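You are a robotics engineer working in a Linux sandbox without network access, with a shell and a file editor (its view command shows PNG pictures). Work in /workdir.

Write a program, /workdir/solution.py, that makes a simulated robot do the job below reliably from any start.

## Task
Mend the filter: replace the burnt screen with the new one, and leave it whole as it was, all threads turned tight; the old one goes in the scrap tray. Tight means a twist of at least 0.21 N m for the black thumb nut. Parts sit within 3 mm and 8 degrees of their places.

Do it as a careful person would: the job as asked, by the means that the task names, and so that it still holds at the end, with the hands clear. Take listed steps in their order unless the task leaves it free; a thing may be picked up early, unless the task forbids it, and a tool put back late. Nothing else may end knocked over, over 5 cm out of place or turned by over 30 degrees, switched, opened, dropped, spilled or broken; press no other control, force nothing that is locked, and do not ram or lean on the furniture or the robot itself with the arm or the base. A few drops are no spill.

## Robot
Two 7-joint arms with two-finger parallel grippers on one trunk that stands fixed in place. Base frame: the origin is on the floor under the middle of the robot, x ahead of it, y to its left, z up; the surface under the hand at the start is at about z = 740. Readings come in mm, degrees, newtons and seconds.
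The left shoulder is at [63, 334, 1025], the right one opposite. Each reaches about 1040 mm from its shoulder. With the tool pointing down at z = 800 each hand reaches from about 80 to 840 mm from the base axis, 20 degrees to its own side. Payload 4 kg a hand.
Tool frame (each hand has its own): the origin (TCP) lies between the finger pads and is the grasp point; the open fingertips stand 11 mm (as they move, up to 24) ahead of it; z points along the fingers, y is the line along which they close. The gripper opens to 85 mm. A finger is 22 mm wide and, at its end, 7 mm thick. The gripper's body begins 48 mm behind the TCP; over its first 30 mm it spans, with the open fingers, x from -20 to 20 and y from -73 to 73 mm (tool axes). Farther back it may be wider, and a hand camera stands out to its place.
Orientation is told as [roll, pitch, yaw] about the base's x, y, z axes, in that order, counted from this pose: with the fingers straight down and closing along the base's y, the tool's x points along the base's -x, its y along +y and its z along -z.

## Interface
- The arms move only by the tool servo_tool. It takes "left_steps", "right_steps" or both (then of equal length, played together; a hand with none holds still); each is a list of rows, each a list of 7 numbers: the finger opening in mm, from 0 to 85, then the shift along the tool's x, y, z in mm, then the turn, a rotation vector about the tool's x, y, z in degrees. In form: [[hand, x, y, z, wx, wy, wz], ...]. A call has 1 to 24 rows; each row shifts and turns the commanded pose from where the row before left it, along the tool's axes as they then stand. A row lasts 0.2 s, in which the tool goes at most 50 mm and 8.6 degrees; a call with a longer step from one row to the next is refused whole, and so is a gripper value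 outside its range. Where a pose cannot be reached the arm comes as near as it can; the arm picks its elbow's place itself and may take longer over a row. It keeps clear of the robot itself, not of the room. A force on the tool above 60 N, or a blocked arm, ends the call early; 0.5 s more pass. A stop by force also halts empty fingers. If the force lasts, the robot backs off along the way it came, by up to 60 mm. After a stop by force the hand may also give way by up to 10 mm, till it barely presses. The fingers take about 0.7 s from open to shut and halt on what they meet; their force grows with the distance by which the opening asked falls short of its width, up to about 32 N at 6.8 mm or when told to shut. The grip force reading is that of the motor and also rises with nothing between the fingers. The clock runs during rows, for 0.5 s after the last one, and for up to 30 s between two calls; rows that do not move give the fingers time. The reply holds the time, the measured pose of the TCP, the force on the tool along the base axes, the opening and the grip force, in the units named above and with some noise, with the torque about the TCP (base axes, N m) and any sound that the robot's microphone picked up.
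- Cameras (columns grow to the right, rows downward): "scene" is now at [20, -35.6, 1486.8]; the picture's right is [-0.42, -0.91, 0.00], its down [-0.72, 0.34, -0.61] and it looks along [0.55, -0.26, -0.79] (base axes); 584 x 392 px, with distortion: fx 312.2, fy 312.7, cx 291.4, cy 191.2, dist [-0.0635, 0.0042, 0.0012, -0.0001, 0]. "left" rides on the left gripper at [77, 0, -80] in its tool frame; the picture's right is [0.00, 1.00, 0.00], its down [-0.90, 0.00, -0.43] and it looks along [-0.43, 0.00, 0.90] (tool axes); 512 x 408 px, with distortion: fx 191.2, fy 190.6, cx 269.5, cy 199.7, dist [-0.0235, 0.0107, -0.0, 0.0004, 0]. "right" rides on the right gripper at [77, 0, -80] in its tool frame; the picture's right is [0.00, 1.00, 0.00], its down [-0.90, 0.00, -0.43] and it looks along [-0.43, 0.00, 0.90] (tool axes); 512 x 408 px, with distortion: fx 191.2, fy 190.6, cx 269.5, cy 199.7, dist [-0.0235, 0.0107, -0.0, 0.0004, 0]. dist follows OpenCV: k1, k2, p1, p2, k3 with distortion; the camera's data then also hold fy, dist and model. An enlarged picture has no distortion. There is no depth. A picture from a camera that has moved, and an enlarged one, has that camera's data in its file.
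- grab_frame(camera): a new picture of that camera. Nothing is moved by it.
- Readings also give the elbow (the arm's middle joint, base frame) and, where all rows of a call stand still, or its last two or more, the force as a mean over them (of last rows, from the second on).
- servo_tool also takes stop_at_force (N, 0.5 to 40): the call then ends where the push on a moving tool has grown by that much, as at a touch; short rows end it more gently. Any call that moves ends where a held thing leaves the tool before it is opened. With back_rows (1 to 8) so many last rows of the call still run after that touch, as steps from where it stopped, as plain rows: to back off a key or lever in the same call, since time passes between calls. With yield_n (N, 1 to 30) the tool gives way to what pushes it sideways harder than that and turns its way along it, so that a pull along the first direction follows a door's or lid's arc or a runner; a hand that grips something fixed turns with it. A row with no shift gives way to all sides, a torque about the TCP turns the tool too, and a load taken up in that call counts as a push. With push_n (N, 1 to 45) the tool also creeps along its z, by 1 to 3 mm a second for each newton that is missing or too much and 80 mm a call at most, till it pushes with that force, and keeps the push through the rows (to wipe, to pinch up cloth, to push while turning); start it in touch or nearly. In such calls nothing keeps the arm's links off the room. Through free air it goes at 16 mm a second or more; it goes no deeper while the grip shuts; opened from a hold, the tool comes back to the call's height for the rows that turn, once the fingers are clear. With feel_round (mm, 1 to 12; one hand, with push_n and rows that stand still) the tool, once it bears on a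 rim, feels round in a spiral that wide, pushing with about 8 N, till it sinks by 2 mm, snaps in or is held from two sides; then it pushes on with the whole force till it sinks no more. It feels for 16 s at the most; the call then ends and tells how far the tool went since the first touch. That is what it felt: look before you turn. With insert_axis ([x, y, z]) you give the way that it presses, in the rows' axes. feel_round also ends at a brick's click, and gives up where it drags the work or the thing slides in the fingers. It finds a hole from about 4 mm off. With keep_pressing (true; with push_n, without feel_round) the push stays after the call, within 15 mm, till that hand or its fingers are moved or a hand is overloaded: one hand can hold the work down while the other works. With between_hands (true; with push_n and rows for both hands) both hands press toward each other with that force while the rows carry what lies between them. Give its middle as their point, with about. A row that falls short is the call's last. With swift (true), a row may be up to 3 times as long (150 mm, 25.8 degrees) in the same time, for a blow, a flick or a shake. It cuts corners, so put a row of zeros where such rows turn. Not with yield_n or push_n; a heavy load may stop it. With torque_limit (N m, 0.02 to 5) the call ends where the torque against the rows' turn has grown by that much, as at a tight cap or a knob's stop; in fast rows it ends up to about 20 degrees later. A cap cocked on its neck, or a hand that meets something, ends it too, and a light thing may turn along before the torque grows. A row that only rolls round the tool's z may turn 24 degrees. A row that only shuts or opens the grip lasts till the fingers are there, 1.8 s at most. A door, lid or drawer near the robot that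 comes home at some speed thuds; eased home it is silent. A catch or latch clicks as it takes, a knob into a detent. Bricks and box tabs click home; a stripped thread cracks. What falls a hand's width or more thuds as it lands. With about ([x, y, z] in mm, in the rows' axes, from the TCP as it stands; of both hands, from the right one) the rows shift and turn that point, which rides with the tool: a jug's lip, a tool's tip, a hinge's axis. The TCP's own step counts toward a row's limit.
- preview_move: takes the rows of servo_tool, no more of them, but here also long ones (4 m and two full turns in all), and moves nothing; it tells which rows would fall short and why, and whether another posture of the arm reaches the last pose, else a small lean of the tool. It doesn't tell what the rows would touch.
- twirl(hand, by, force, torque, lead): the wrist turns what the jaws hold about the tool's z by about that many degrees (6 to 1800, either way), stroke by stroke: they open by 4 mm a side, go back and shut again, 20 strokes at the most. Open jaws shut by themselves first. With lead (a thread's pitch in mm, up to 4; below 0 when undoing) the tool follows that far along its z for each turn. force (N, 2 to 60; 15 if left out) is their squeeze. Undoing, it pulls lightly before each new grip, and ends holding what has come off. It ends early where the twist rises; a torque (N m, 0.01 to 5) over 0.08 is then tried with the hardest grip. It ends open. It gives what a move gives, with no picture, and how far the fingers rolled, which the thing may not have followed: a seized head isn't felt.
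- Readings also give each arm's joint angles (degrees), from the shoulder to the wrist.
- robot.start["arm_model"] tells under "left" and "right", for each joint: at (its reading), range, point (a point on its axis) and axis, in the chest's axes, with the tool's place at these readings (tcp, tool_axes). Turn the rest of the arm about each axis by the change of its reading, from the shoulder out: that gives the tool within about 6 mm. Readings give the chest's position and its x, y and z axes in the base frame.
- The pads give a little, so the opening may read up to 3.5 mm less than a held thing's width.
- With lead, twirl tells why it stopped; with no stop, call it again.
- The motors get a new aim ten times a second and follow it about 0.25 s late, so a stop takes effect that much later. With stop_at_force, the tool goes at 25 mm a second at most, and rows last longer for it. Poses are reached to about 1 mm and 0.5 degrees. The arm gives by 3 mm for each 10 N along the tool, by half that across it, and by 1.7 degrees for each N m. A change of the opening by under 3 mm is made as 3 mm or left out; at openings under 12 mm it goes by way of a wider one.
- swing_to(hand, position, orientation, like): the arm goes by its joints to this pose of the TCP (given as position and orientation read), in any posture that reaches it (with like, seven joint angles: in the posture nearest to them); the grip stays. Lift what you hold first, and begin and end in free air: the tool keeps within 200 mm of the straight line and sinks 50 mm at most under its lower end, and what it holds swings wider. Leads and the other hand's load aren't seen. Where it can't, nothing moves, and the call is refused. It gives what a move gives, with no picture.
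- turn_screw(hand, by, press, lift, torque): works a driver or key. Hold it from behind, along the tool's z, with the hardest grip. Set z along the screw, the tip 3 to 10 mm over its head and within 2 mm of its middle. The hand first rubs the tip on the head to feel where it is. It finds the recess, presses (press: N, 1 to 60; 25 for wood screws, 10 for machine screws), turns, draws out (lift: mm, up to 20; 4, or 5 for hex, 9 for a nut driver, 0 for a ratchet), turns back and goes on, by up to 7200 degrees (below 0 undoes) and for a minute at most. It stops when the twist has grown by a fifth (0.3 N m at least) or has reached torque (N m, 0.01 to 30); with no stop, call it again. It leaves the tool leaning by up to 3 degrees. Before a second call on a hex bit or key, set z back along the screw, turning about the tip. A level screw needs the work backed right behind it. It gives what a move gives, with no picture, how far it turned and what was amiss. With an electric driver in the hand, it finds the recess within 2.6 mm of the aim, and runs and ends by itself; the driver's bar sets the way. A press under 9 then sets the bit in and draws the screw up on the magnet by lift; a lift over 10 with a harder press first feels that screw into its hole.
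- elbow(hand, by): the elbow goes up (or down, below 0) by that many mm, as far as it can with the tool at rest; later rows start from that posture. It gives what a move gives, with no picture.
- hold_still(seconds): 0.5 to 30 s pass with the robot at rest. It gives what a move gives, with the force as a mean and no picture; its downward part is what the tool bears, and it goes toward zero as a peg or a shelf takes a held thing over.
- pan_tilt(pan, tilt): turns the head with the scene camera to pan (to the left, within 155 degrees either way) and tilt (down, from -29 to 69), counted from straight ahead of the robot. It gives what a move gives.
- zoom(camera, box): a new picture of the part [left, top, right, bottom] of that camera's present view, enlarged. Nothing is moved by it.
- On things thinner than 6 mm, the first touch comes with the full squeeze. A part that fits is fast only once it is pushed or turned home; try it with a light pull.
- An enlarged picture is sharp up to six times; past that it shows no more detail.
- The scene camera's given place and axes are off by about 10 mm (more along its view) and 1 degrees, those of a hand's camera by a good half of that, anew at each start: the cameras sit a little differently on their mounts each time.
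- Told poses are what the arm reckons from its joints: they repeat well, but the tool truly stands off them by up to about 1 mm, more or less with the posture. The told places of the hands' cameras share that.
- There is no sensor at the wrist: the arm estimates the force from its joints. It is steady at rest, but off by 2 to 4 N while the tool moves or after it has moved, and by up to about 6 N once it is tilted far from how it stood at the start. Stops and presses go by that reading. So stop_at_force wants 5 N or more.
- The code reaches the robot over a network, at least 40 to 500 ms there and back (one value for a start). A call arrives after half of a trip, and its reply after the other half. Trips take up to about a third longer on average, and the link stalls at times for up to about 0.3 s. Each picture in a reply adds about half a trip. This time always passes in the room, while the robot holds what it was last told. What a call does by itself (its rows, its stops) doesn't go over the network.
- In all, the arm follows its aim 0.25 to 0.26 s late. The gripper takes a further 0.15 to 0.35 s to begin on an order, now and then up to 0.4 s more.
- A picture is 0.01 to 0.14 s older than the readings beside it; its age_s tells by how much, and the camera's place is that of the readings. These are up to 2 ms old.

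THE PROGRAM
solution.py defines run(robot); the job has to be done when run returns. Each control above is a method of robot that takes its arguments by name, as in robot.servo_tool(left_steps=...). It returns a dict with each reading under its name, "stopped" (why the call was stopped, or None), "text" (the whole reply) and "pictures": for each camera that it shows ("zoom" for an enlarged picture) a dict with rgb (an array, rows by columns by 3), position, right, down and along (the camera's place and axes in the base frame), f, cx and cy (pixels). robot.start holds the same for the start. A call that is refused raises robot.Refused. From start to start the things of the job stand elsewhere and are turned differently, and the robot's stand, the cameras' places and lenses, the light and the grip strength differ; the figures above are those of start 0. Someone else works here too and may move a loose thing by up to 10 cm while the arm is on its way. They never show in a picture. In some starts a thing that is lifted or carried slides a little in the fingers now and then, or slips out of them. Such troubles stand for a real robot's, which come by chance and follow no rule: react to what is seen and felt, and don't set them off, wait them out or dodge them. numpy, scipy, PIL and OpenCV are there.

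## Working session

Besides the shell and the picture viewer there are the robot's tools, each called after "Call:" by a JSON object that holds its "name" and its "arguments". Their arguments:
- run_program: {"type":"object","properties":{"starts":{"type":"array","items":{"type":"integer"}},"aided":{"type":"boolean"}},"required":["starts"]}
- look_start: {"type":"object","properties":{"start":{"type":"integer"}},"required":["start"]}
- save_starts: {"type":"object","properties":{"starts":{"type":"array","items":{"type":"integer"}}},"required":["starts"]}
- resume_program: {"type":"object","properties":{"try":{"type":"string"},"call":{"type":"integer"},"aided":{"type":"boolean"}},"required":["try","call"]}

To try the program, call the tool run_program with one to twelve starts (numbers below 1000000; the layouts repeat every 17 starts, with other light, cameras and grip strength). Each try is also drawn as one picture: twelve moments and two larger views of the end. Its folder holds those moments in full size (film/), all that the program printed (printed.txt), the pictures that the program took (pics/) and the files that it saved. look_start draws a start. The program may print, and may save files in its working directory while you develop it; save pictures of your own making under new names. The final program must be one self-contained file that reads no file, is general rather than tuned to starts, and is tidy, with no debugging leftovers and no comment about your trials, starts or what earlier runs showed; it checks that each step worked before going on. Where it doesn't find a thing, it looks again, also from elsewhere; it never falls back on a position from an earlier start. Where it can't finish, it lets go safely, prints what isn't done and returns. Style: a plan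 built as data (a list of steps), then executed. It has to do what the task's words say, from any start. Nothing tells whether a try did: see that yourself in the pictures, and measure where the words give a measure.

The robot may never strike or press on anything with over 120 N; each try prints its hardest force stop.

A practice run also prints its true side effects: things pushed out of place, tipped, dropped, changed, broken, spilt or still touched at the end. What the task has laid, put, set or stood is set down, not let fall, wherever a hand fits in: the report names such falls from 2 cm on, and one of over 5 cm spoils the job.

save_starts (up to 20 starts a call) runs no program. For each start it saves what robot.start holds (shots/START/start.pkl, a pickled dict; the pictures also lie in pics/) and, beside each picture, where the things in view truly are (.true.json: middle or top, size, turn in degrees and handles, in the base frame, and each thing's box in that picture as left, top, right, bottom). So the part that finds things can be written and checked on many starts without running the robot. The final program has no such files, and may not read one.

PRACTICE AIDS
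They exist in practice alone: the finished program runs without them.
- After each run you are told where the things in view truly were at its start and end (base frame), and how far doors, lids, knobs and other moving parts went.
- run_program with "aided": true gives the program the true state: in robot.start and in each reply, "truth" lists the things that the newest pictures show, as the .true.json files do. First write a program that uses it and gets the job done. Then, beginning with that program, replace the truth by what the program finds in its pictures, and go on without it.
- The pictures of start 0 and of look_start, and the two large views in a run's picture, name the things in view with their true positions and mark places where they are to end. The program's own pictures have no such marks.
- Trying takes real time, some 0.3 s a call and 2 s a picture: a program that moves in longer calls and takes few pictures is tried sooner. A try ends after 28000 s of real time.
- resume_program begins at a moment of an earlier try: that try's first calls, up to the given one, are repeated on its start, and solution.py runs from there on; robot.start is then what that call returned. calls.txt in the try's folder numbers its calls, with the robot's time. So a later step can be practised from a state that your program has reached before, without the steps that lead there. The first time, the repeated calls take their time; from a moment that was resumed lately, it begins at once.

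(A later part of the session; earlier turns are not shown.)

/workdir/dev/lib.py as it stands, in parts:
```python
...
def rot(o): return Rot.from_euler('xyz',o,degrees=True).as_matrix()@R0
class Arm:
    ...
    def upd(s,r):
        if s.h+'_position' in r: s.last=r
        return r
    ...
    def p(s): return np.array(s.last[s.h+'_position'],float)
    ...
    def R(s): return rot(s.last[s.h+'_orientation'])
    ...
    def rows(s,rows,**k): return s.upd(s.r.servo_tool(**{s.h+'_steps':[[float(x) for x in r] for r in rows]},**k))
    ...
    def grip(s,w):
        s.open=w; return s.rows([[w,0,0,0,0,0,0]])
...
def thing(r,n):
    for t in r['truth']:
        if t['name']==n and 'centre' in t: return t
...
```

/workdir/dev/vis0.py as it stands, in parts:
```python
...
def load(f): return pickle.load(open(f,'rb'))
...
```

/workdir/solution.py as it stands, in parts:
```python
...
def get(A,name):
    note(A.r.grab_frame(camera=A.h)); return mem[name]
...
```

```bash
cd /workdir; cat dev/vis0.py; cat tmp/cal.py; cat tmp/tip.py; cat tmp/mont.py
```

```text
import numpy as np, cv2, pickle, copy
from scipy.spatial.transform import Rotation
from scipy.optimize import least_squares
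UP=np.array([0,0,1.])
class View:
    def __init__(s,pic,fix=np.zeros(6)):
        s.rgb=cv2.GaussianBlur(pic['rgb'].astype(np.float32),(0,0),0.8)
        s.told=np.column_stack([pic['right'],pic['down'],pic['along']]),np.array(pic['position'],float)
        s.f=np.array([pic['f'],pic.get('fy',pic['f'])]); s.c=np.array([pic['cx'],pic['cy']]); s.dist=pic.get('dist',np.zeros(5))
        s.mount(fix)
    def mount(s,fix):
        R,t=s.told; s.R=R@Rotation.from_rotvec(np.radians(fix[3:])).as_matrix(); s.t=t+R@fix[:3]; return s
    def project(s,P):
        q=(P-s.t)@s.R; xy=q[...,:2]/np.maximum(q[...,2:],1)
        k1,k2,p1,p2,_=s.dist; x,y=xy[...,0],xy[...,1]; r2=np.minimum(x*x+y*y,4); k=1+k1*r2+k2*r2*r2
        return np.stack([x*k+2*p1*x*y+p2*(r2+2*x*x),y*k+p1*(r2+2*y*y)+2*p2*x*y],-1)*s.f+s.c
    def sample(s,uv):
        uv=uv.astype(np.float32)
        return cv2.remap(s.rgb,uv[...,0],uv[...,1],cv2.INTER_LINEAR,borderMode=cv2.BORDER_CONSTANT,borderValue=(np.nan,)*3)
    def trace(s,P,T,reach):
        uv=s.project(P); t=s.project(P+0.1*T)-uv; t/=np.linalg.norm(t,axis=1,keepdims=True)+1e-9
        n=np.stack([t[:,1],-t[:,0]],1); px=s.f[0]/((P-s.t)@s.R[:,2])
        half=max(reach*np.median(px),2.5); o=np.arange(-np.ceil(half*2)-2,np.ceil(half*2)+3)/2
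        pr=sum(s.sample(uv[:,None]+o[None,:,None]*n[:,None]+k*t[:,None]) for k in(-3,-1.5,0,1.5,3))/5
        g=np.linalg.norm(pr[:,2:]-pr[:,:-2],axis=2); ok=np.isfinite(g).all(1); g=np.nan_to_num(g); o=o[1:-1]
        peak=np.zeros_like(g); peak[:,1:-1]=g[:,1:-1]*((g[:,1:-1]>=g[:,:-2])&(g[:,1:-1]>g[:,2:]))
        j=np.clip((peak*np.exp(-.5*(o/half)**2)).argmax(1),1,len(o)-2); i=np.arange(len(j))
        a,b,c=g[i,j-1],g[i,j],g[i,j+1]
        d=o[j]+.25*np.clip((a-c)/np.minimum(a-2*b+c,-1e-6),-1,1)
        return uv+d[:,None]*n, n/px[:,None], ok*np.clip((peak[i,j]-2)/6,0,1)
def frame(lean):
    return Rotation.from_rotvec([lean[0],lean[1],0]).as_matrix()
def arcs(spec,top,R,eye):
    e=(eye-top)@R; a0=np.arctan2(e[1],e[0]); P=[];T=[]
    for r,z,lo,hi,n in spec:
        a=np.radians(lo+(hi-lo)*(np.arange(n)+.5)/n)+a0
        P.append(np.stack([r*np.cos(a),r*np.sin(a),np.full(n,z)],1)); T.append(np.stack([-np.sin(a),np.cos(a),0*a],1))
    return np.vstack(P)@R.T+top,np.vstack(T)@R.T
def rect(c,yaw,L,W,z):
    s=np.linspace(-.9,.9,20); o=np.ones(20)
    P=np.vstack([np.c_[s*L,o*-W],np.c_[o*L,s*W],np.c_[-s*L,o*W],np.c_[-o*L,-s*W]])/2
    T=np.repeat([[1,0],[0,1],[-1,0],[0,-1.]],20,0)
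    M=np.array([[np.cos(yaw),-np.sin(yaw)],[np.sin(yaw),np.cos(yaw)]])
    return np.c_[P@M.T+c,np.full(80,z)],np.c_[T@M.T,np.zeros(80)]
def fit(model,x0,sig,reaches):
    x=x0=np.array(x0,float); sig=np.array(sig,float)
    for reach in reaches:
        E=[v.trace(P,T,reach) for v,P,T in model(x)]
        def res(x): return np.concatenate([((v.project(P)-uv)*n).sum(1) for (v,P,T),(uv,n,w) in zip(model(x),E)])
        w=np.concatenate([e[2] for e in E]); sc=max(reach/4,.15)
        for _ in range(6):
            r=res(x); J=np.stack([(res(x+1e-3*s*np.eye(len(x))[k])-r)*1e3 for k,s in enumerate(sig)],1)
            W=w/(1+(r/sc)**2)/ (3*sc)**2
            x=x-sig*np.linalg.solve(J.T@(W[:,None]*J)+np.eye(len(x)),J.T@(W*r)+(x-x0)/sig)
    r=res(x)
    return x,r,w,E
def load(f): return pickle.load(open(f,'rb'))
def tru(d,n):
    for t in d['truth']:
        if t['name']==n and 'centre' in t: return t
def draw(v,P,E=None,img=None):
    im=np.clip(v.rgb,0,255).astype(np.uint8).copy() if img is None else img
    for p in v.project(P): cv2.circle(im,tuple(int(round(x*8)) for x in p),8,(0,255,255),-1,cv2.LINE_AA,3)
    return im
import sys; sys.path.insert(0,'dev'); from vis0 import *
np.set_printoptions(precision=2,suppress=True,linewidth=200)
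FIX={}
def disc(v,c,z,radii,half=14,mm=.25):
    n=int((half+max(radii)+3)/mm); g=np.arange(-n,n+1)*mm; X,Y=np.meshgrid(g,g)
    im=np.nan_to_num(v.sample(v.project(np.stack([X+c[0],Y+c[1],0*X+z],-1))))
    im=cv2.GaussianBlur(im,(0,0),1.2)
    gx,gy=cv2.Sobel(im,-1,1,0)/8,cv2.Sobel(im,-1,0,1)/8
    a,b,cc=(gx*gx).sum(2),(gy*gy).sum(2),(gx*gy).sum(2); N=a+b+9
    S=0
    for r in radii:
        m=int(r/mm+4); k=np.arange(-m,m+1); kx,ky=np.meshgrid(k,k); rr=np.hypot(kx,ky); th=np.arctan2(ky,kx)
        K=np.exp(-.5*((rr-r/mm)/1.5)**2); K/=K.sum()
        S=S+cv2.filter2D((a-b)/N,-1,K*np.cos(2*th))+cv2.filter2D(2*cc/N,-1,K*np.sin(2*th))
    S[np.hypot(X,Y)>half]=-9; i=np.unravel_index(S.argmax(),S.shape); return np.array([X[i]+c[0],Y[i]+c[1]]),S[i]/len(radii)
if __name__=='__main__':
  for s in (0,2,3,7,9,12):
    D=[load(f'runs/006_start{s}/cal{i}.pkl') for i in range(6)]
    if s in(2,9): D=D[3:]
    b=tru(D[0],'glue filter base'); c=np.array(b['centre'][:2]); V=[View(d['pic']) for d in D]
    C=[disc(v,c,871,[4.2,14.5]) for v in V]
    uv=[v.project(np.array([*q[0],871])) for v,q in zip(V,C)]
    sig=np.array([4,4,4,.5,.5,.5,30,30])
    r=least_squares(lambda x:np.r_[np.concatenate([(v.mount(x[:6]).project(np.array([*x[6:],871]))-u)/2 for v,u in zip(V,uv)]),(x[:6]/sig[:6])],np.r_[np.zeros(6),c])
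    def model(x):
        out=[]
        for v in V:
            v.mount(x[:6]); top=np.array([*x[6:8],871])
            out.append((v,*arcs([(x[9],0,-180,180,40),(x[10],-.5,100,260,30)],top,np.eye(3),v.t)))
            out.append((v,*rect(x[6:8]+x[13:15],x[8],x[11],x[12],777.5)))
        return out
    x,res,w,E=fit(model,np.r_[r.x,np.radians(b['yaw']),4.2,14.8,100,68,0,0],[4,4,4,.5,.5,.5,3,3,.05,.3,.3,2,2,.01,.01],[3,3,1.5,1,.7])
    print(s,np.array([q[1] for q in C]),'fix',x[:6],'c',x[6:8]-c,'dims',x[9:13],'med',np.median(abs(res[w>.5])).round(3),np.array([np.median(abs(k)) for k in res.reshape(len(V),-1)]))
    FIX[s]=x
    if s==3:
        M=model(x); cv2.imwrite('tmp/m.png',np.hstack([draw(M[2*i][0],np.vstack([M[2*i][1],M[2*i+1][1]])) for i in (0,1,2,3)])[...,::-1])
  pickle.dump(FIX,open('tmp/fix.pkl','wb'))
import sys,warnings; warnings.simplefilter('ignore'); sys.path[:0]=['dev','tmp']; from vis0 import *; from cal import disc
np.set_printoptions(precision=2,suppress=True,linewidth=200)
FIX=load('tmp/fix.pkl'); rows=[]
for s in (2,3,7,12):
    x0=FIX[s]; row=[]; print(s)
    o1=[];o2=[]
    for n in ('bell_on','ring_on','old_on','rod','new_done','ring_done','bell_done','new_aim','ring_aim','bell_aim','nut_aim'):
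        v=View(load(f'runs/006_start{s}/{n}.pkl')['pic'],x0[:6])
        x,r,w,E=fit(lambda x:[(v,*rect(x[:2],x[2],102,66.4,778))],x0[6:9],[3,3,.05],[3,1.5,.8])
        o2.append(f'{x[0]-x0[6]:.1f},{x[1]-x0[7]:.1f}')
        if 'aim' in n: continue
        x,r,w,E=fit(lambda x:[(v,*arcs([(x[2],0,-180,180,36)],np.array([*x[:2],867]),np.eye(3),v.t))],[*x0[6:8],3],[1,1,.2],[1,.6,.4])
        o1.append(f'{x[0]-x0[6]:.1f},{x[1]-x0[7]:.1f} r{x[2]:.1f} {np.mean(w*(abs(r)<.2)):.1f}')
        P=arcs([(x[2],0,-180,180,8)],np.array([*x[:2],867]),np.eye(3),v.t)[0]; u=v.project(np.array([*x0[6:8],867])).astype(int)
        im=cv2.resize(np.clip(v.rgb,0,255).astype(np.uint8)[u[1]-35:u[1]+35,u[0]-35:u[0]+35],None,fx=3,fy=3,interpolation=cv2.INTER_CUBIC)
        for p in v.project(P): cv2.circle(im,tuple(((p-u+35.5)*3-.5).round().astype(int).tolist()),1,(0,0,255),-1)
        row.append(im)
    print('  tip',' | '.join(o1)); print('  rect',' | '.join(o2))
    rows.append(np.hstack(row))
cv2.imwrite('tmp/m.png',np.vstack(rows)[...,::-1])
import sys,cv2,numpy as np
out=sys.argv[1]; n=int(sys.argv[2]); sc=float(sys.argv[3]); fs=sys.argv[4:]
ims=[cv2.imread(f) for f in fs]
H=max(i.shape[0] for i in ims); W=max(i.shape[1] for i in ims)
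P=[]
for f,i in zip(fs,ims):
    c=np.zeros((H,W,3),np.uint8); c[:i.shape[0],:i.shape[1]]=i
    c=cv2.resize(c,None,fx=sc,fy=sc,interpolation=cv2.INTER_AREA if sc<1 else cv2.INTER_CUBIC)
    cv2.putText(c,f.split('/')[-1][:-4],(3,14),0,0.5,(0,255,255),1); P.append(c)
while len(P)%n: P.append(P[0]*0)
cv2.imwrite(out,np.vstack([np.hstack(P[k:k+n]) for k in range(0,len(P),n)]))
```

View /workdir/start0/pics/000_scene.png

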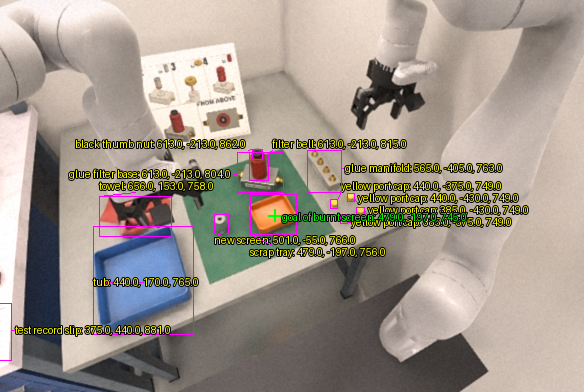

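```bash
cd /workdir; d=runs/006_start3; python tmp/mont.py tmp/m.png 4 0.75 $d/scenez.png $d/survey.png $d/cal0.png $d/cal2.png $d/nut_up.png $d/nut_over.png $d/nut_laid.png $d/bell_on.png $d/bell_held0.png $d/bell_held1.png $d/ring_held1.png $d/old_held1.png $d/old_over.png $d/old_laid.png $d/new_wide.png $d/new_see.png; d=runs/006_start3; python tmp/mont.py tmp/m2.png 4 0.75 $d/new_got0.png $d/new_aim.png $d/new_in.png $d/new_done.png $d/ring_see.png $d/ring_aim.png $d/ring_in.png $d/ring_done.png $d/bell_see.png $d/bell_aim.png $d/bell_in.png $d/bell_done.png $d/nut_see.png $d/nut_aim.png $d/nut_in.png $d/end.png
```

```text
(no output)
```

View /workdir/tmp/m.png

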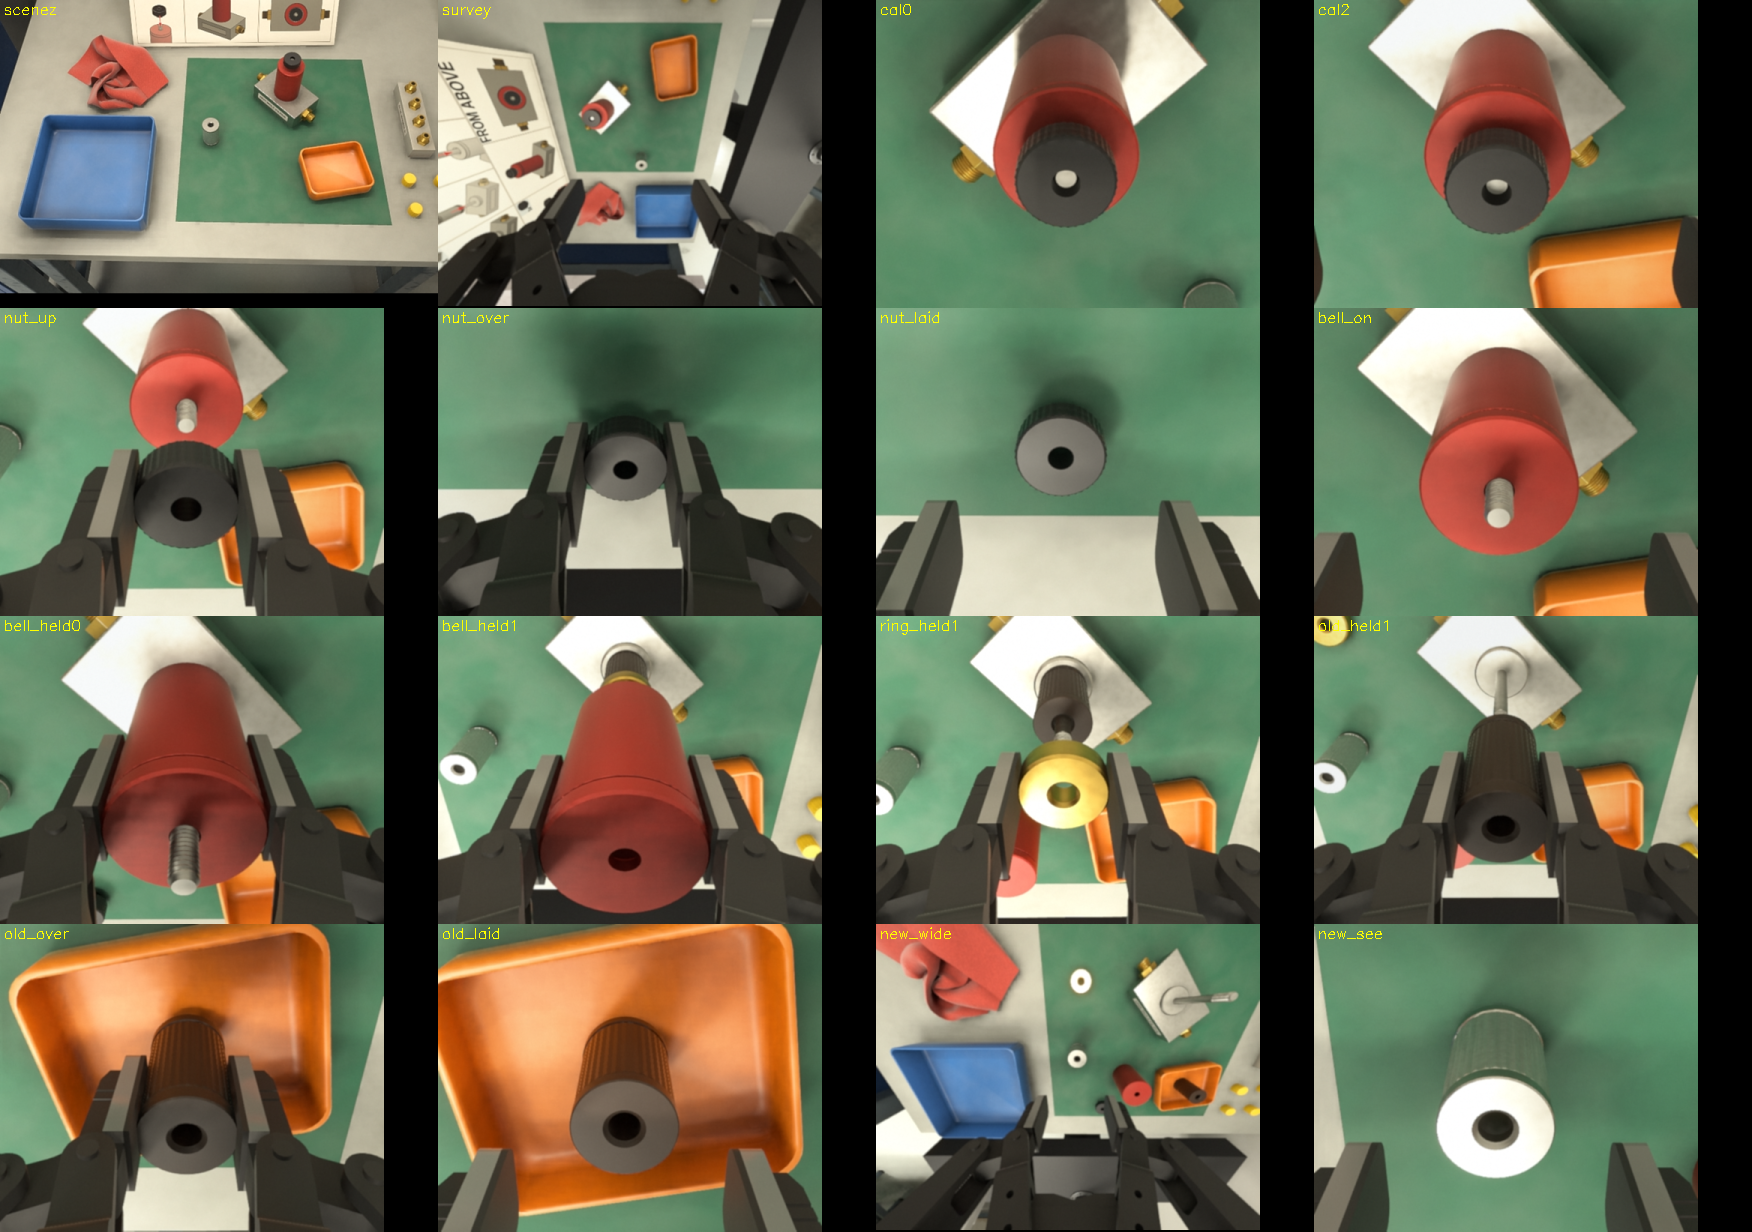

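View /workdir/tmp/m2.png

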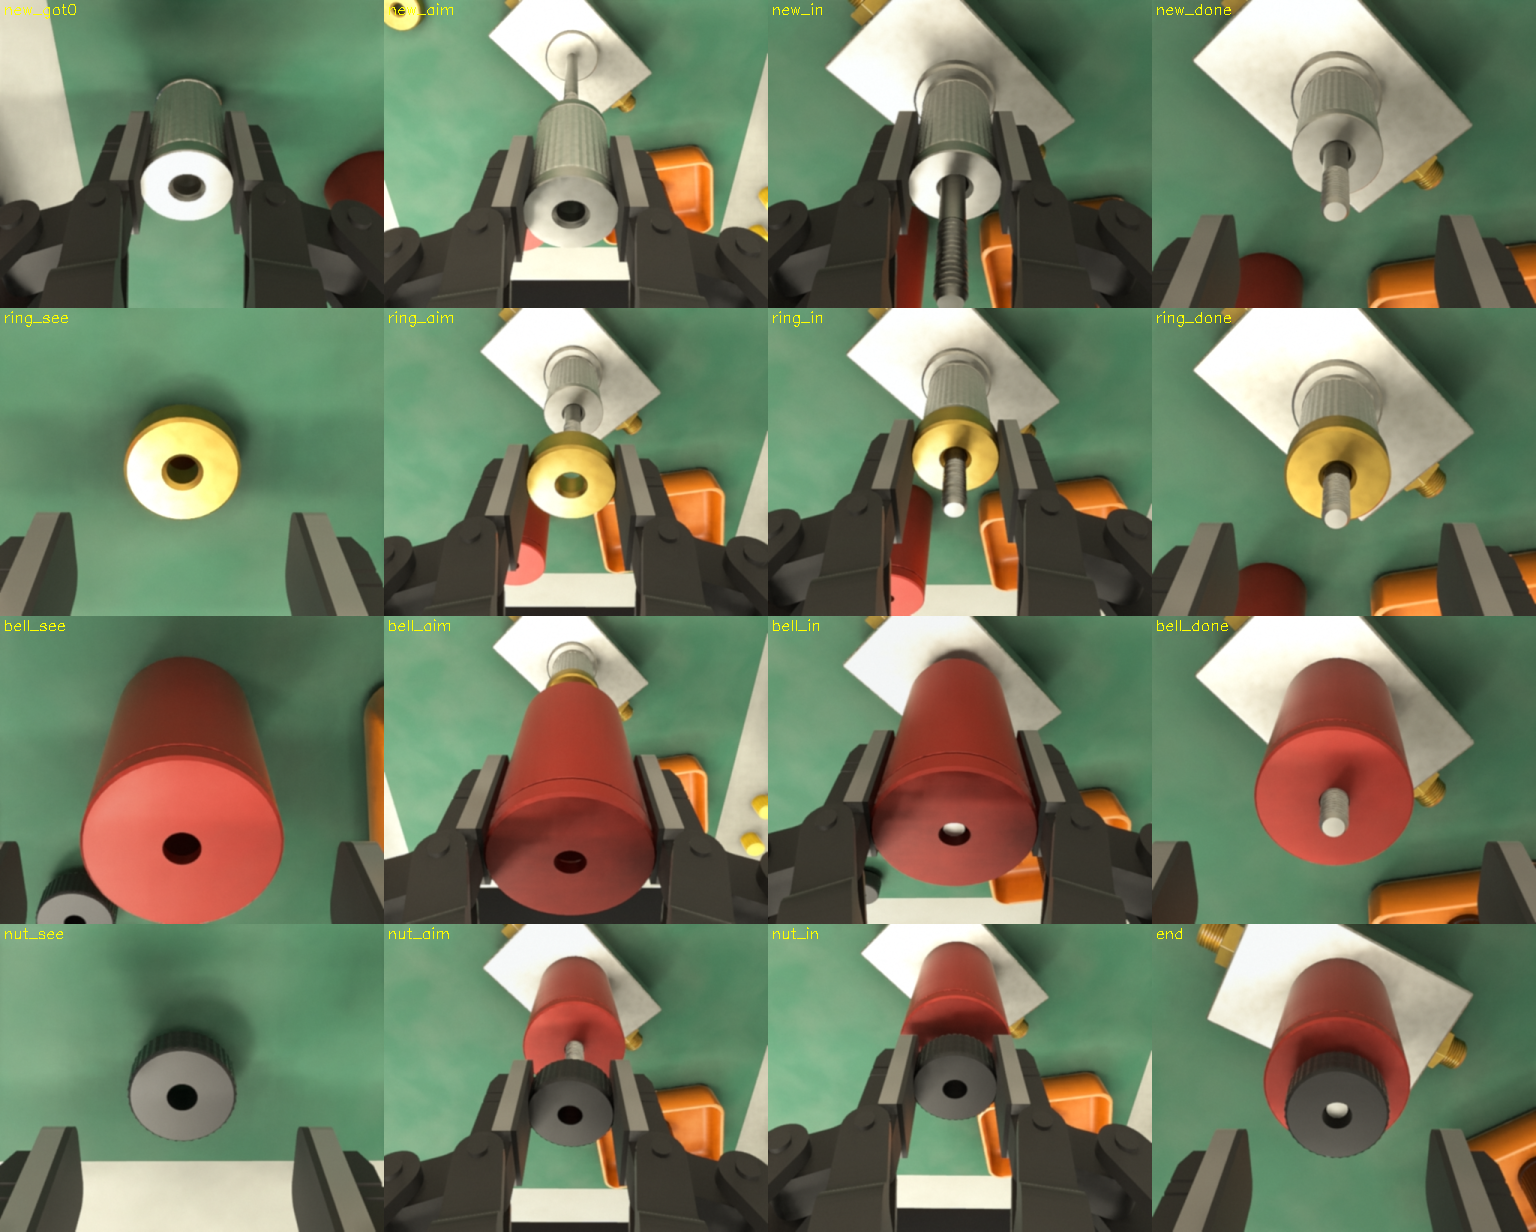

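```bash
cd /workdir; tail -15 runs/006_start3/calls.txt | cut -c1-220; tail -22 runs/006_start3/printed.txt | cut -c1-330; python - <<'E'
import pickle
d=pickle.load(open('runs/006_start3/end.pkl','rb'))
for t in d['truth']:
    if 'nut' in t['name'] or 'base' in t['name']: print(t)
print(d['read']['text'])
E
```

```text
149 272.9 s servo_tool
150 274.8 s servo_tool
151 275.0 s zoom
152 275.9 s servo_tool
153 277.6 s servo_tool
154 277.7 s grab_frame
155 280.5 s servo_tool
156 280.7 s zoom
157 282.5 s servo_tool
158 282.7 s zoom
159 347.0 s twirl
160 407.8 s twirl
161 473.3 s twirl
162 474.2 s servo_tool
163 474.4 s zoom
      T nut [346.0, -36.0, 771.0] yaw 177.0 tilt 3 [761.0, 781.0] rel [-0.1  1.2 14.5]
nut high t 277.6 [346.4, -35.5, 902.0] [0.0, 0.0, 179.9] F [-0.8, -0.1, -2.0] M [0.04, -0.15, -0.09] w 30.1 g 37.1 stop  j4 j7 106.3 -37.4 
      T nut [346.0, -36.0, 887.0] yaw 177.0 tilt 3 [878.0, 897.0] rel [-0.4  0.5 15. ]
nut aim t 280.5 [556.9, -117.4, 901.2] [-0.1, 0.0, -179.8] F [-1.7, 0.1, -1.8] M [-0.05, -0.13, -0.02] w 30.1 g 37.0 stop  j4 j7 79.4 -13.6 
      T nut [557.0, -119.0, 887.0] yaw 177.0 tilt 3 [877.0, 896.0] rel [ 0.1  1.6 14.2]
      T base [557.0, -119.0, 804.0] yaw -137.0 tilt 0 [741.0, 867.0] rel [ 0.1  1.8 97.2]
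nut in t 282.5 [557.0, -118.1, 883.8] [-0.3, 0.0, -179.6] F [-1.1, 0.8, 1.0] M [0.06, -0.1, 0.07] w 29.5 g 36.4 stop stopped in row 1 (right hand): the force on the tool changed by as much as was asked; the  j4 j7 81.0 -12.9 
      T nut [557.0, -119.0, 869.0] yaw 177.0 tilt 0 [860.0, 878.0] rel [-0.   1.  14.8]
real 520.2418034076691
['fingers rolled: 890.0', 'strokes: 6']
tw t 347.0 [555.7, -118.4, 880.0] [0.6, 0.2, 10.2] F [-0.4, 0.3, -0.4] M [0.09, 0.09, -0.06] w 44.5 g 0.1 stop  j4 j7 82.0 -167.3 
      T nut [557.0, -119.0, 866.0] yaw 6.0 tilt 0 [857.0, 875.0] rel [-1.2 -1.  14. ]
      T base [557.0, -119.0, 804.0] yaw -137.0 tilt 0 [741.0, 867.0] rel [-1.4 -1.6 76. ]
['fingers rolled: 720.0', 'strokes: 5']
tw t 407.8 [556.2, -118.0, 877.4] [-0.3, -0.2, 10.0] F [-0.1, -1.4, -1.4] M [0.32, -0.04, -0.09] w 44.5 g 0.0 stop  j4 j7 82.3 -168.8 
      T nut [557.0, -119.0, 864.0] yaw 5.0 tilt 0 [855.0, 873.0] rel [-0.6 -1.1 13.4]
      T base [557.0, -119.0, 804.0] yaw -137.0 tilt 0 [741.0, 867.0] rel [-0.4 -0.7 73.4]
['fingers rolled: 553.0', 'strokes: 6', 'stopped: the twist at the wrist rose to the torque asked for']
tw t 473.3 [556.1, -118.1, 877.2] [0.3, 0.2, 160.7] F [-0.3, -1.3, -1.4] M [0.16, -0.09, -0.04] w 44.5 g 0.1 stop the twist at the wrist rose to the torque asked for j4 j7 81.1 -39.9 
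      T nut [557.0, -119.0, 862.0] yaw 151.0 tilt 0 [853.0, 871.0] rel [ 1.1  0.5 15.2]
      T base [557.0, -119.0, 804.0] yaw -137.0 tilt 0 [741.0, 867.0] rel [ 0.9  0.2 73.2]
real 906.213933467865
{'name': 'glue filter base', 'centre': [557.0, -119.0, 804.0], 'size': [140.0, 68.0, 126.0], 'yaw': -137.0, 'tilt': 0, 'foot_top_z': [741.0, 867.0]}
{'name': 'black thumb nut', 'centre': [557.0, -119.0, 862.0], 'size': [30.0, 30.0, 18.0], 'yaw': 151.0, 'tilt': 0, 'foot_top_z': [853.0, 871.0]}
time: 474.2
left_position: [400.2, 330.0, 1129.7]
left_orientation: [0.0, 0.0, 0.0]
left_force: [-1.4, 1.2, -1.8]
left_moment: [-0.11, -0.16, 0.06]
left_width: 85.1
left_grasp_force: 0.0
left_joint angles: [-40.7, 6.4, -45.6, 86.4, 4.6, 89.2, 175.2]
left_elbow: [87.1, 362.9, 1443.0]
right_position: [555.2, -118.7, 912.8]
right_orientation: [0.3, 0.3, 160.7]
right_force: [-0.1, -0.1, -2.0]
right_moment: [0.13, 0.04, 0.0]
right_width: 44.5
right_grasp_force: 0.1
right_joint angles: [26.1, 37.3, 5.0, 78.6, -2.9, 64.2, -40.1]
right_elbow: [291.9, -222.9, 1359.1]
right joints allow a turn about the tool's z of: [170.0, -260.0]
chest position: [0.1, -0.0, 1024.8]
chest axes: [[1.0, 0.0, 0.0], [0.0, 1.0, 0.0], [0.0, 0.0, 1.0]]
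head pan, tilt: [1.1, 59.1]
```

```bash
cd /workdir; cat dev/lib.py > solution.py; cat >> solution.py <<'E'
def run(robot):
    A=Arm(robot,'right'); 
    A.open=44; A.rows([[44,0,0,0,0,0,-20]]*3+[[44,0,0,0,0,0,0]]*3)
    A.grip(0)
    def st(tag):
        r=A.upd(robot.hold_still(seconds=1.0)); g=robot.grab_frame(camera='right')
        n=thing(g,'black thumb nut'); b=thing(g,'glue filter base')
        print(tag,'yaw',r['right_orientation'][2],'Mz',r['right_moment'][2],'nut',n and n['yaw'],'base',b and (b['yaw'],b['centre'][:2]),r.get('heard'))
    st('0')
    for i in range(22):
        r=A.rows([[0,0,0,0,0,0,1.5]]*2); st(i)
        if r.get('heard'): print(r['heard'])
E
```

```text
(no output)
```

Call:
{"name": "resume_program", "arguments": {"try": "006_start3", "call": 161, "aided": true}}

```text
start 3: the program ran to its end; ended at 546 s after 70 calls; force stops 0; side effects: gf bell is still touched; gf nut is still touched; picture: runs/007_start3/film.png
truly, at the start (base frame, mm): glue filter base middle [557.0, -119.0, 804.0], turned -137.0 degrees; new screen middle [472.0, 20.0, 766.0], turned -95.0 degrees; filter bell middle [557.0, -119.0, 815.0], turned -137.0 degrees; black thumb nut middle [557.0, -119.0, 862.0], turned -137.0 degrees; scrap tray top [402.0, -197.0, 745.0], turned -79.0 degrees; tub middle [390.0, 220.0, 765.0], turned -90.0 degrees; glue manifold middle [515.0, -355.0, 763.0], turned 180.0 degrees; towel middle [606.0, 203.0, 758.0], its own corners [[589.0, 206.0, 741.0], [580.0, 134.0, 743.0], [558.0, 144.0, 749.0], [626.0, 317.0, 741.0]], 24% lying open; yellow port cap middle [390.0, -380.0, 749.0], turned -90.0 degrees; yellow port cap middle [390.0, -325.0, 749.0], turned -90.0 degrees; yellow port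 cap middle [335.0, -380.0, 749.0], turned -90.0 degrees; yellow port cap middle [335.0, -325.0, 749.0], turned -90.0 degrees; scrap tray middle [402.0, -197.0, 756.0], turned -79.0 degrees; leaflet middle [797.0, -18.0, 873.0], turned -89.0 degrees; rubber stamp middle [440.0, 505.0, 918.0], turned -90.0 degrees; test record slip middle [325.0, 490.0, 881.0], its own corners [[275.0, 524.0, 880.0], [275.0, 456.0, 881.0], [375.0, 456.0, 880.0], [375.0, 524.0, 880.0]], 100% lying open
truly, at the end (base frame, mm): glue filter base middle [557.0, -119.0, 804.0], turned -137.0 degrees; new screen middle [556.0, -120.0, 809.0], turned -95.0 degrees; filter bell middle [556.0, -119.0, 815.0], turned -138.0 degrees; black thumb nut middle [557.0, -119.0, 862.0], turned 143.0 degrees; burnt screen middle [401.0, -198.0, 770.0], turned -136.0 degrees; scrap tray top [402.0, -197.0, 745.0], turned -79.0 degrees; scrap tray middle [402.0, -197.0, 756.0], turned -79.0 degrees; leaflet middle [797.0, -18.0, 873.0], turned -89.0 degrees; glue manifold middle [515.0, -355.0, 763.0], turned 180.0 degrees; rubber stamp middle [440.0, 505.0, 918.0], turned -90.0 degrees; yellow port cap middle [390.0, -325.0, 749.0], turned -90.0 degrees; test record slip middle [325.0, 490.0, 881.0], its own corners [[275.0, 524.0, 880.0], [275.0, 456.0, 881.0], [375.0, 456.0, 880.0], [375.0, 524.0, 880.0]], 100% lying open; yellow port cap middle [335.0, -325.0, 749.0], turned -90.0 degrees; yellow port cap middle [390.0, -380.0, 749.0], turned -90.0 degrees; towel middle [606.0, 203.0, 758.0], its own corners [[589.0, 206.0, 741.0], [580.0, 134.0, 743.0], [558.0, 144.0, 749.0], [626.0, 317.0, 741.0]], 24% lying open; test record slip middle [329.0, 562.0, 881.0], its own corners [[279.0, 596.0,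 880.0], [279.0, 528.0, 880.0], [379.0, 528.0, 880.0], [379.0, 596.0, 880.0]], 100% lying open
truly, parts that move: bronze bush slides from 0 (shut) to 10 (open) mm: 0 at the start, 0 to 0 on the way, 0 at the end; press ram slides from 0 (shut) to 26 (open) mm: 0 at the start, 0 to 0 on the way, 0 at the end
0 yaw -139.3 Mz 0.02 nut 151.0 base (-137.0, [557.0, -119.0]) None
0 yaw -141.9 Mz 0.18 nut 150.0 base (-137.0, [557.0, -119.0]) None
1 yaw -144.9 Mz 0.25 nut 149.0 base (-137.0, [557.0, -119.0]) None
2 yaw -147.9 Mz -0.17 nut 149.0 base (-137.0, [557.0, -119.0]) None
3 yaw -151.1 Mz 0.11 nut 149.0 base (-137.0, [557.0, -119.0]) None
4 yaw -154.2 Mz 0.28 nut 149.0 base (-137.0, [557.0, -119.0]) None
5 yaw -156.7 Mz 0.07 nut 148.0 base (-137.0, [557.0, -119.0]) None
6 yaw -159.8 Mz 0.54 nut 147.0 base (-137.0, [557.0, -119.0]) None
7 yaw -162.7 Mz 0.13 nut 146.0 base (-137.0, [557.0, -119.0]) None
8 yaw -165.6 Mz 0.09 nut 146.0 base (-137.0, [557.0, -119.0]) None
9 yaw -168.9 Mz -0.11 nut 145.0 base (-137.0, [557.0, -119.0]) None
10 yaw -171.9 Mz 0.23 nut 145.0 base (-137.0, [557.0, -119.0]) None
11 yaw -175.2 Mz 0.02 nut 145.0 base (-137.0, [557.0, -119.0]) None
12 yaw -178.0 Mz -0.18 nut 145.0 base (-137.0, [557.0, -119.0]) None
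13 yaw 179.3 Mz 0.15 nut 145.0 base (-137.0, [557.0, -119.0]) None
14 yaw 176.4 Mz 0.08 nut 145.0 base (-137.0, [557.0, -119.0]) None
15 yaw 173.4 Mz 0.32 nut 144.0 base (-137.0, [557.0, -119.0]) None
16 yaw 170.2 Mz 0.33 nut 143.0 base (-137.0, [557.0, -119.0]) None
17 yaw 167.4 Mz 0.13 nut 143.0 base (-137.0, [557.0, -119.0]) None
18 yaw 164.0 Mz 0.09 nut 143.0 base (-137.0, [557.0, -119.0]) None
19 yaw 161.1 Mz 0.13 nut 143.0 base (-137.0, [557.0, -119.0]) None
20 yaw 157.8 Mz 0.03 nut 143.0 base (-137.0, [557.0, -119.0]) None
21 yaw 155.3 Mz 0.29 nut 143.0 base (-137.0, [557.0, -119.0]) None
```

```bash
cd /workdir; cat dev/lib.py > solution.py; cat >> solution.py <<'E'
def run(robot):
    A=Arm(robot,'right'); 
    def st(tag,r):
        g=robot.grab_frame(camera='right')
        n=thing(g,'black thumb nut'); b=thing(g,'glue filter base')
        print(tag,'t',r['time'],'yaw',r['right_orientation'][2],'nut',n and n['yaw'],'base',b and (b['yaw'],b['centre'][:2]),r.get('heard'),r['text'].split('head pan')[1].split('\n')[1:])
    for tq in (0.15,0.21,0.3,0.4,0.5,0.7):
        r=A.upd(robot.twirl(hand='right',by=90,force=30,lead=1.25,torque=tq)); st(tq,r)
    for i in range(5):
        r=A.upd(robot.twirl(hand='right',by=-15,force=30)); st('undo',r)
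    for tq in (0.1,0.15,0.21,0.3,0.4):
        r=A.upd(robot.twirl(hand='right',by=180,force=30,lead=1.25,torque=tq)); st(tq,r)
E
```

```text
(no output)
```

Call:
{"name": "resume_program", "arguments": {"try": "006_start3", "call": 161, "aided": true}}

```text
start 3: the program ran to its end; ended at 665 s after 32 calls; force stops 0; side effects: none; picture: runs/008_start3/film.png
truly, at the start (base frame, mm): glue filter base middle [557.0, -119.0, 804.0], turned -137.0 degrees; new screen middle [472.0, 20.0, 766.0], turned -95.0 degrees; filter bell middle [557.0, -119.0, 815.0], turned -137.0 degrees; black thumb nut middle [557.0, -119.0, 862.0], turned -137.0 degrees; scrap tray top [402.0, -197.0, 745.0], turned -79.0 degrees; tub middle [390.0, 220.0, 765.0], turned -90.0 degrees; glue manifold middle [515.0, -355.0, 763.0], turned 180.0 degrees; towel middle [606.0, 203.0, 758.0], its own corners [[589.0, 206.0, 741.0], [580.0, 134.0, 743.0], [558.0, 144.0, 749.0], [626.0, 317.0, 741.0]], 24% lying open; yellow port cap middle [390.0, -380.0, 749.0], turned -90.0 degrees; yellow port cap middle [390.0, -325.0, 749.0], turned -90.0 degrees; yellow port cap middle [335.0, -380.0, 749.0], turned -90.0 degrees; yellow port cap middle [335.0, -325.0, 749.0], turned -90.0 degrees; scrap tray middle [402.0, -197.0, 756.0], turned -79.0 degrees; leaflet middle [797.0, -18.0, 873.0], turned -89.0 degrees; rubber stamp middle [440.0, 505.0, 918.0], turned -90.0 degrees; test record slip middle [325.0, 490.0, 881.0], its own corners [[275.0, 524.0, 880.0], [275.0, 456.0, 881.0], [375.0, 456.0, 880.0], [375.0, 524.0, 880.0]], 100% lying open
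truly, at the end (base frame, mm): glue filter base middle [557.0, -119.0, 804.0], turned -137.0 degrees; filter bell middle [556.0, -119.0, 815.0], turned -138.0 degrees; black thumb nut middle [557.0, -119.0, 862.0], turned 149.0 degrees; burnt screen middle [401.0, -198.0, 770.0], turned -136.0 degrees; scrap tray top [402.0, -197.0, 745.0], turned -79.0 degrees; scrap tray middle [402.0, -197.0, 756.0], turned -79.0 degrees; leaflet middle [797.0, -18.0, 873.0], turned -89.0 degrees; glue manifold middle [515.0, -355.0, 763.0], turned 180.0 degrees; rubber stamp middle [440.0, 505.0, 918.0], turned -90.0 degrees; yellow port cap middle [390.0, -325.0, 749.0], turned -90.0 degrees; test record slip middle [325.0, 490.0, 881.0], its own corners [[275.0, 524.0, 880.0], [275.0, 456.0, 881.0], [375.0, 456.0, 880.0], [375.0, 524.0, 880.0]], 100% lying open; yellow port cap middle [335.0, -325.0, 749.0], turned -90.0 degrees; yellow port cap middle [390.0, -380.0, 749.0], turned -90.0 degrees; towel middle [606.0, 203.0, 758.0], its own corners [[589.0, 206.0, 741.0], [580.0, 134.0, 743.0], [558.0, 144.0, 749.0], [626.0, 317.0, 741.0]], 24% lying open; test record slip middle [329.0, 562.0, 881.0], its own corners [[279.0, 596.0, 880.0], [279.0, 528.0, 880.0], [379.0, 528.0, 880.0], [379.0, 596.0, 880.0]], 100% lying open; bronze bush middle [540.0, 585.0, 912.0], slid to 0.0 (shut 0.0, open 10.0)
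truly, parts that move: bronze bush slides from 0 (shut) to 10 (open) mm: 0 at the start, 0 to 0 on the way, 0 at the end
0.15 t 485.4 yaw 160.8 nut 150.0 base (-137.0, [557.0, -119.0]) None ['fingers rolled: 0.0', 'strokes: 2', 'stopped: the twist at the wrist rose to the torque asked for']
0.21 t 498.0 yaw 159.6 nut 149.0 base (-137.0, [557.0, -119.0]) None ['fingers rolled: 1.0', 'strokes: 2', 'stopped: the twist at the wrist rose to the torque asked for']
0.3 t 510.3 yaw 158.6 nut 148.0 base (-137.0, [557.0, -119.0]) None ['fingers rolled: 1.0', 'strokes: 2', 'stopped: the twist at the wrist rose to the torque asked for']
0.4 t 523.2 yaw 150.3 nut 144.0 base (-137.0, [557.0, -119.0]) None ['fingers rolled: 1.0', 'strokes: 2', 'stopped: the twist at the wrist rose to the torque asked for']
0.5 t 533.2 yaw 60.7 nut 142.0 base (-137.0, [557.0, -119.0]) None ['fingers rolled: 90.0', 'strokes: 2']
0.7 t 549.9 yaw 31.3 nut 141.0 base (-137.0, [557.0, -119.0]) None ['fingers rolled: 90.0', 'strokes: 2']
undo t 562.6 yaw 44.4 nut 143.0 base (-137.0, [557.0, -119.0]) None ['fingers rolled: -14.0', 'strokes: 1']
undo t 582.7 yaw 48.8 nut 151.0 base (-137.0, [557.0, -119.0]) None ['fingers rolled: -5.0', 'strokes: 3', 'stopped: it turns too hard, or the strokes slip, at about 0.55 N m']
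undo t 588.2 yaw 63.6 nut 166.0 base (-137.0, [557.0, -119.0]) None ['fingers rolled: -15.0', 'strokes: 1']
undo t 594.0 yaw 78.9 nut -179.0 base (-137.0, [557.0, -119.0]) None ['fingers rolled: -15.0', 'strokes: 1']
undo t 599.6 yaw 93.9 nut -164.0 base (-137.0, [557.0, -119.0]) None ['fingers rolled: -15.0', 'strokes: 1']
0.1 t 612.5 yaw 73.7 nut 175.0 base (-137.0, [557.0, -119.0]) None ['fingers rolled: 12.0', 'strokes: 2', 'stopped: the twist at the wrist rose to the torque asked for']
0.15 t 625.4 yaw 66.7 nut 167.0 base (-137.0, [557.0, -119.0]) None ['fingers rolled: 2.0', 'strokes: 2', 'stopped: the twist at the wrist rose to the torque asked for']
0.21 t 638.2 yaw 62.1 nut 161.0 base (-137.0, [557.0, -119.0]) None ['fingers rolled: 2.0', 'strokes: 2', 'stopped: the twist at the wrist rose to the torque asked for']
0.3 t 651.0 yaw 56.0 nut 156.0 base (-137.0, [557.0, -119.0]) None ['fingers rolled: 2.0', 'strokes: 2', 'stopped: the twist at the wrist rose to the torque asked for']
0.4 t 664.3 yaw 47.1 nut 149.0 base (-137.0, [557.0, -119.0]) None ['fingers rolled: 1.0', 'strokes: 2', 'stopped: the twist at the wrist rose to the torque asked for']
```

```bash
cd /workdir; cat > tmp/a.py <<'E'
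import sys,glob,json; sys.path.insert(0,'dev'); from vis0 import *; from lib import rot
np.set_printoptions(precision=3,suppress=True,linewidth=200)
for s in (2,3,7,12):
    A=[];B=[];M=[]
    for f in sorted(glob.glob(f'runs/006_start{s}/*.pkl')):
        if 'scene' in f or not any(k in f for k in('cal','aim','_in','got0','held0')): continue
        d=load(f); p=d['pic']; r=d['read']; R=rot(r['right_orientation']); t=np.array(r['right_position'])
        A.append(np.hstack([R,np.eye(3)])); B.append(np.array(p['position'])-t)
    A=np.vstack(A);B=np.concatenate(B)
    x=least_squares(lambda x:A@x-B,np.r_[77,0,-80,0,0,0],loss='soft_l1',f_scale=.3).x
    print(s,x,np.median(abs(A@x-B).reshape(-1,3),0))
for s in range(17):
    d=load(f'shots/{s}/start.pkl'); p=d['pictures']['right']; R=rot(d['right_orientation']); t=np.array(d['right_position'])
    C=R.T@np.column_stack([p['right'],p['down'],p['along']])
    T={}
    for f in glob.glob(f'shots/{s}/pics/*.true.json'):
        j=json.load(open(f)); j=j if isinstance(j,list) else j.get('things',j)
        for k in j:
            if 'centre' in k: T[k['name']]=k
    hi=[(n,k['centre'],k['foot_top_z'][1]) for n,k in T.items() if 'foot_top_z' in k and k['foot_top_z'][1]>900 and 'leaf' not in n]
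    print(s,R.T@(np.array(p['position'])-t),C[:,2],d['left_position'],d['right_position'],d['head pan, tilt'],hi)
print(p.keys(), d.keys()); print(p['position'],p['right'])
print(d['arm_model']['right'])
E
python tmp/a.py
```

```text
2 [ 76.92    0.022 -72.335   0.612   0.279   7.794] [0.167 0.105 0.129]
3 [ 76.953   0.065 -84.441   0.294   0.529  -4.303] [0.053 0.114 0.095]
7 [ 76.982  -0.007 -79.608  -0.099   0.711   0.635] [0.095 0.137 0.111]
12 [ 76.948   0.019 -65.539   0.371  -0.572  14.754] [0.083 0.095 0.06 ]
0 [ 77.118  -0.83  -80.071] [-0.429  0.     0.903] [375.5, 24.0, 1041.4] [437.7, -454.4, 1036.3] [-25.1, 52.4] []
1 [ 77.261   0.3   -79.935] [-0.43   0.     0.903] [542.4, 23.2, 1093.7] [476.9, -382.1, 1049.8] [-12.3, 47.3] []
2 [ 76.399   0.293 -80.301] [-0.43   0.001  0.903] [450.4, 91.6, 1119.3] [442.3, -315.4, 1051.3] [-6.1, 55.6] [('rubber stamp', [540.0, 455.0, 918.0], 957.0)]
3 [ 76.8     0.44  -80.399] [-0.43  -0.001  0.903] [450.5, 92.6, 1034.8] [495.7, -383.4, 1081.5] [1.1, 59.1] [('rubber stamp', [440.0, 505.0, 918.0], 957.0)]
4 [ 77.061   0.6   -79.935] [-0.43   0.     0.903] [541.6, 50.2, 1107.9] [519.7, -350.7, 1027.8] [-9.4, 51.6] []
5 [ 77.261  -0.505 -80.234] [-0.431  0.001  0.903] [455.0, 64.5, 1119.3] [512.9, -381.9, 1049.2] [-5.3, 51.3] []
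6 [ 76.662  -0.766 -80.034] [-0.43  -0.001  0.903] [445.9, 113.8, 1131.9] [436.5, -323.4, 1096.0] [-3.6, 54.9] []
7 [ 77.1   0.9 -80.3] [-0.432 -0.     0.902] [541.2, 46.9, 1115.9] [447.8, -438.7, 1117.4] [-28.7, 53.2] [('rubber stamp', [590.0, 405.0, 918.0], 957.0)]
8 [ 77.5    -0.84  -80.299] [-0.431  0.001  0.902] [376.7, 9.0, 1041.3] [501.5, -457.1, 1026.4] [-9.6, 52.2] []
9 [ 76.36   -0.7   -80.333] [-0.429 -0.001  0.903] [442.9, 124.6, 1084.0] [486.3, -242.8, 1047.8] [-6.3, 50.5] [('rubber stamp', [540.0, 505.0, 918.0], 957.0)]
10 [ 77.56   -0.36  -80.436] [-0.428  0.     0.904] [449.9, 94.6, 1077.3] [395.7, -234.6, 1114.4] [-12.2, 50.2] []
11 [ 77.4   0.3 -80.1] [-0.431 -0.001  0.902] [517.8, 164.0, 1030.1] [460.8, -287.7, 1076.0] [-4.3, 58.9] [('rubber stamp', [440.0, 505.0, 918.0], 957.0)]
12 [ 76.499  -0.734 -80.3  ] [-0.427  0.     0.904] [444.9, 115.2, 1117.8] [415.3, -350.3, 1134.6] [-17.1, 47.9] [('rubber stamp', [640.0, 455.0, 918.0], 957.0)]
13 [ 76.76    0.3   -80.234] [-0.43   0.002  0.903] [540.4, 56.2, 1073.8] [489.0, -347.2, 1092.4] [-4.6, 54.0] []
14 [ 77.8  -1.  -80.3] [-0.431 -0.001  0.902] [375.8, 11.4, 1126.9] [446.8, -440.1, 1032.9] [-11.6, 53.1] []
15 [ 77.26    0.4   -80.235] [-0.43  -0.     0.903] [451.0, 86.9, 1088.6] [444.7, -312.0, 1106.8] [-1.0, 51.1] []
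16 [ 76.26    0.4   -80.433] [-0.428  0.001  0.904] [425.9, 173.3, 1066.3] [459.8, -290.5, 1032.8] [-5.7, 50.3] [('rubber stamp', [540.0, 505.0, 918.0], 957.0)]
dict_keys(['position', 'right', 'down', 'along', 'f', 'cx', 'cy', 'fy', 'dist', 'model', 'age_s', 'rgb']) dict_keys(['stopped', 'text', 'time', 'left_position', 'left_orientation', 'left_force', 'left_moment', 'left_width', 'left_grasp_force', 'left_joint angles', 'left_elbow', 'right_position', 'right_orientation', 'right_force', 'right_moment', 'right_width', 'right_grasp_force', 'right_joint angles', 'right_elbow', 'chest position', 'chest axes', 'head pan, tilt', 'pictures', 'arm_model'])
[ 383.4 -290.1 1113.1] [-0.001  1.     0.   ]
{'at': [-33.75, 22.22, -55.57, 91.71, 18.76, 75.97, 155.55], 'range': [[-175.0, 175.0], [-126.0, 126.0], [-175.0, 175.0], [2.0, 145.0], [-175.0, 175.0], [-117.0, 117.0], [-175.0, 175.0]], 'point': [[60.0, -330.0, -128.4], [57.0, -334.5, 0.0], [119.6, -384.0, 194.8], [183.7, -422.5, 391.5], [365.9, -333.2, 343.2], [459.4, -290.5, 317.6], [459.5, -290.3, 150.2]], 'axis': [[0.0, 0.0, 1.0], [0.5556, 0.8314, 0.0], [-0.3144, 0.2101, -0.9257], [-0.3207, 0.8944, 0.3119], [-0.8837, -0.401, 0.2414], [-0.4133, 0.9106, -0.0002], [-0.001, -0.0003, 1.0]], 'slides': [False, False, False, False, False, False, False], 'tcp': [459.6, -290.3, 8.1], 'tool_axes': [[-1.0, 0.0006, -0.001], [0.0006, 1.0, 0.0003], [0.001, 0.0003, -1.0]]}
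```

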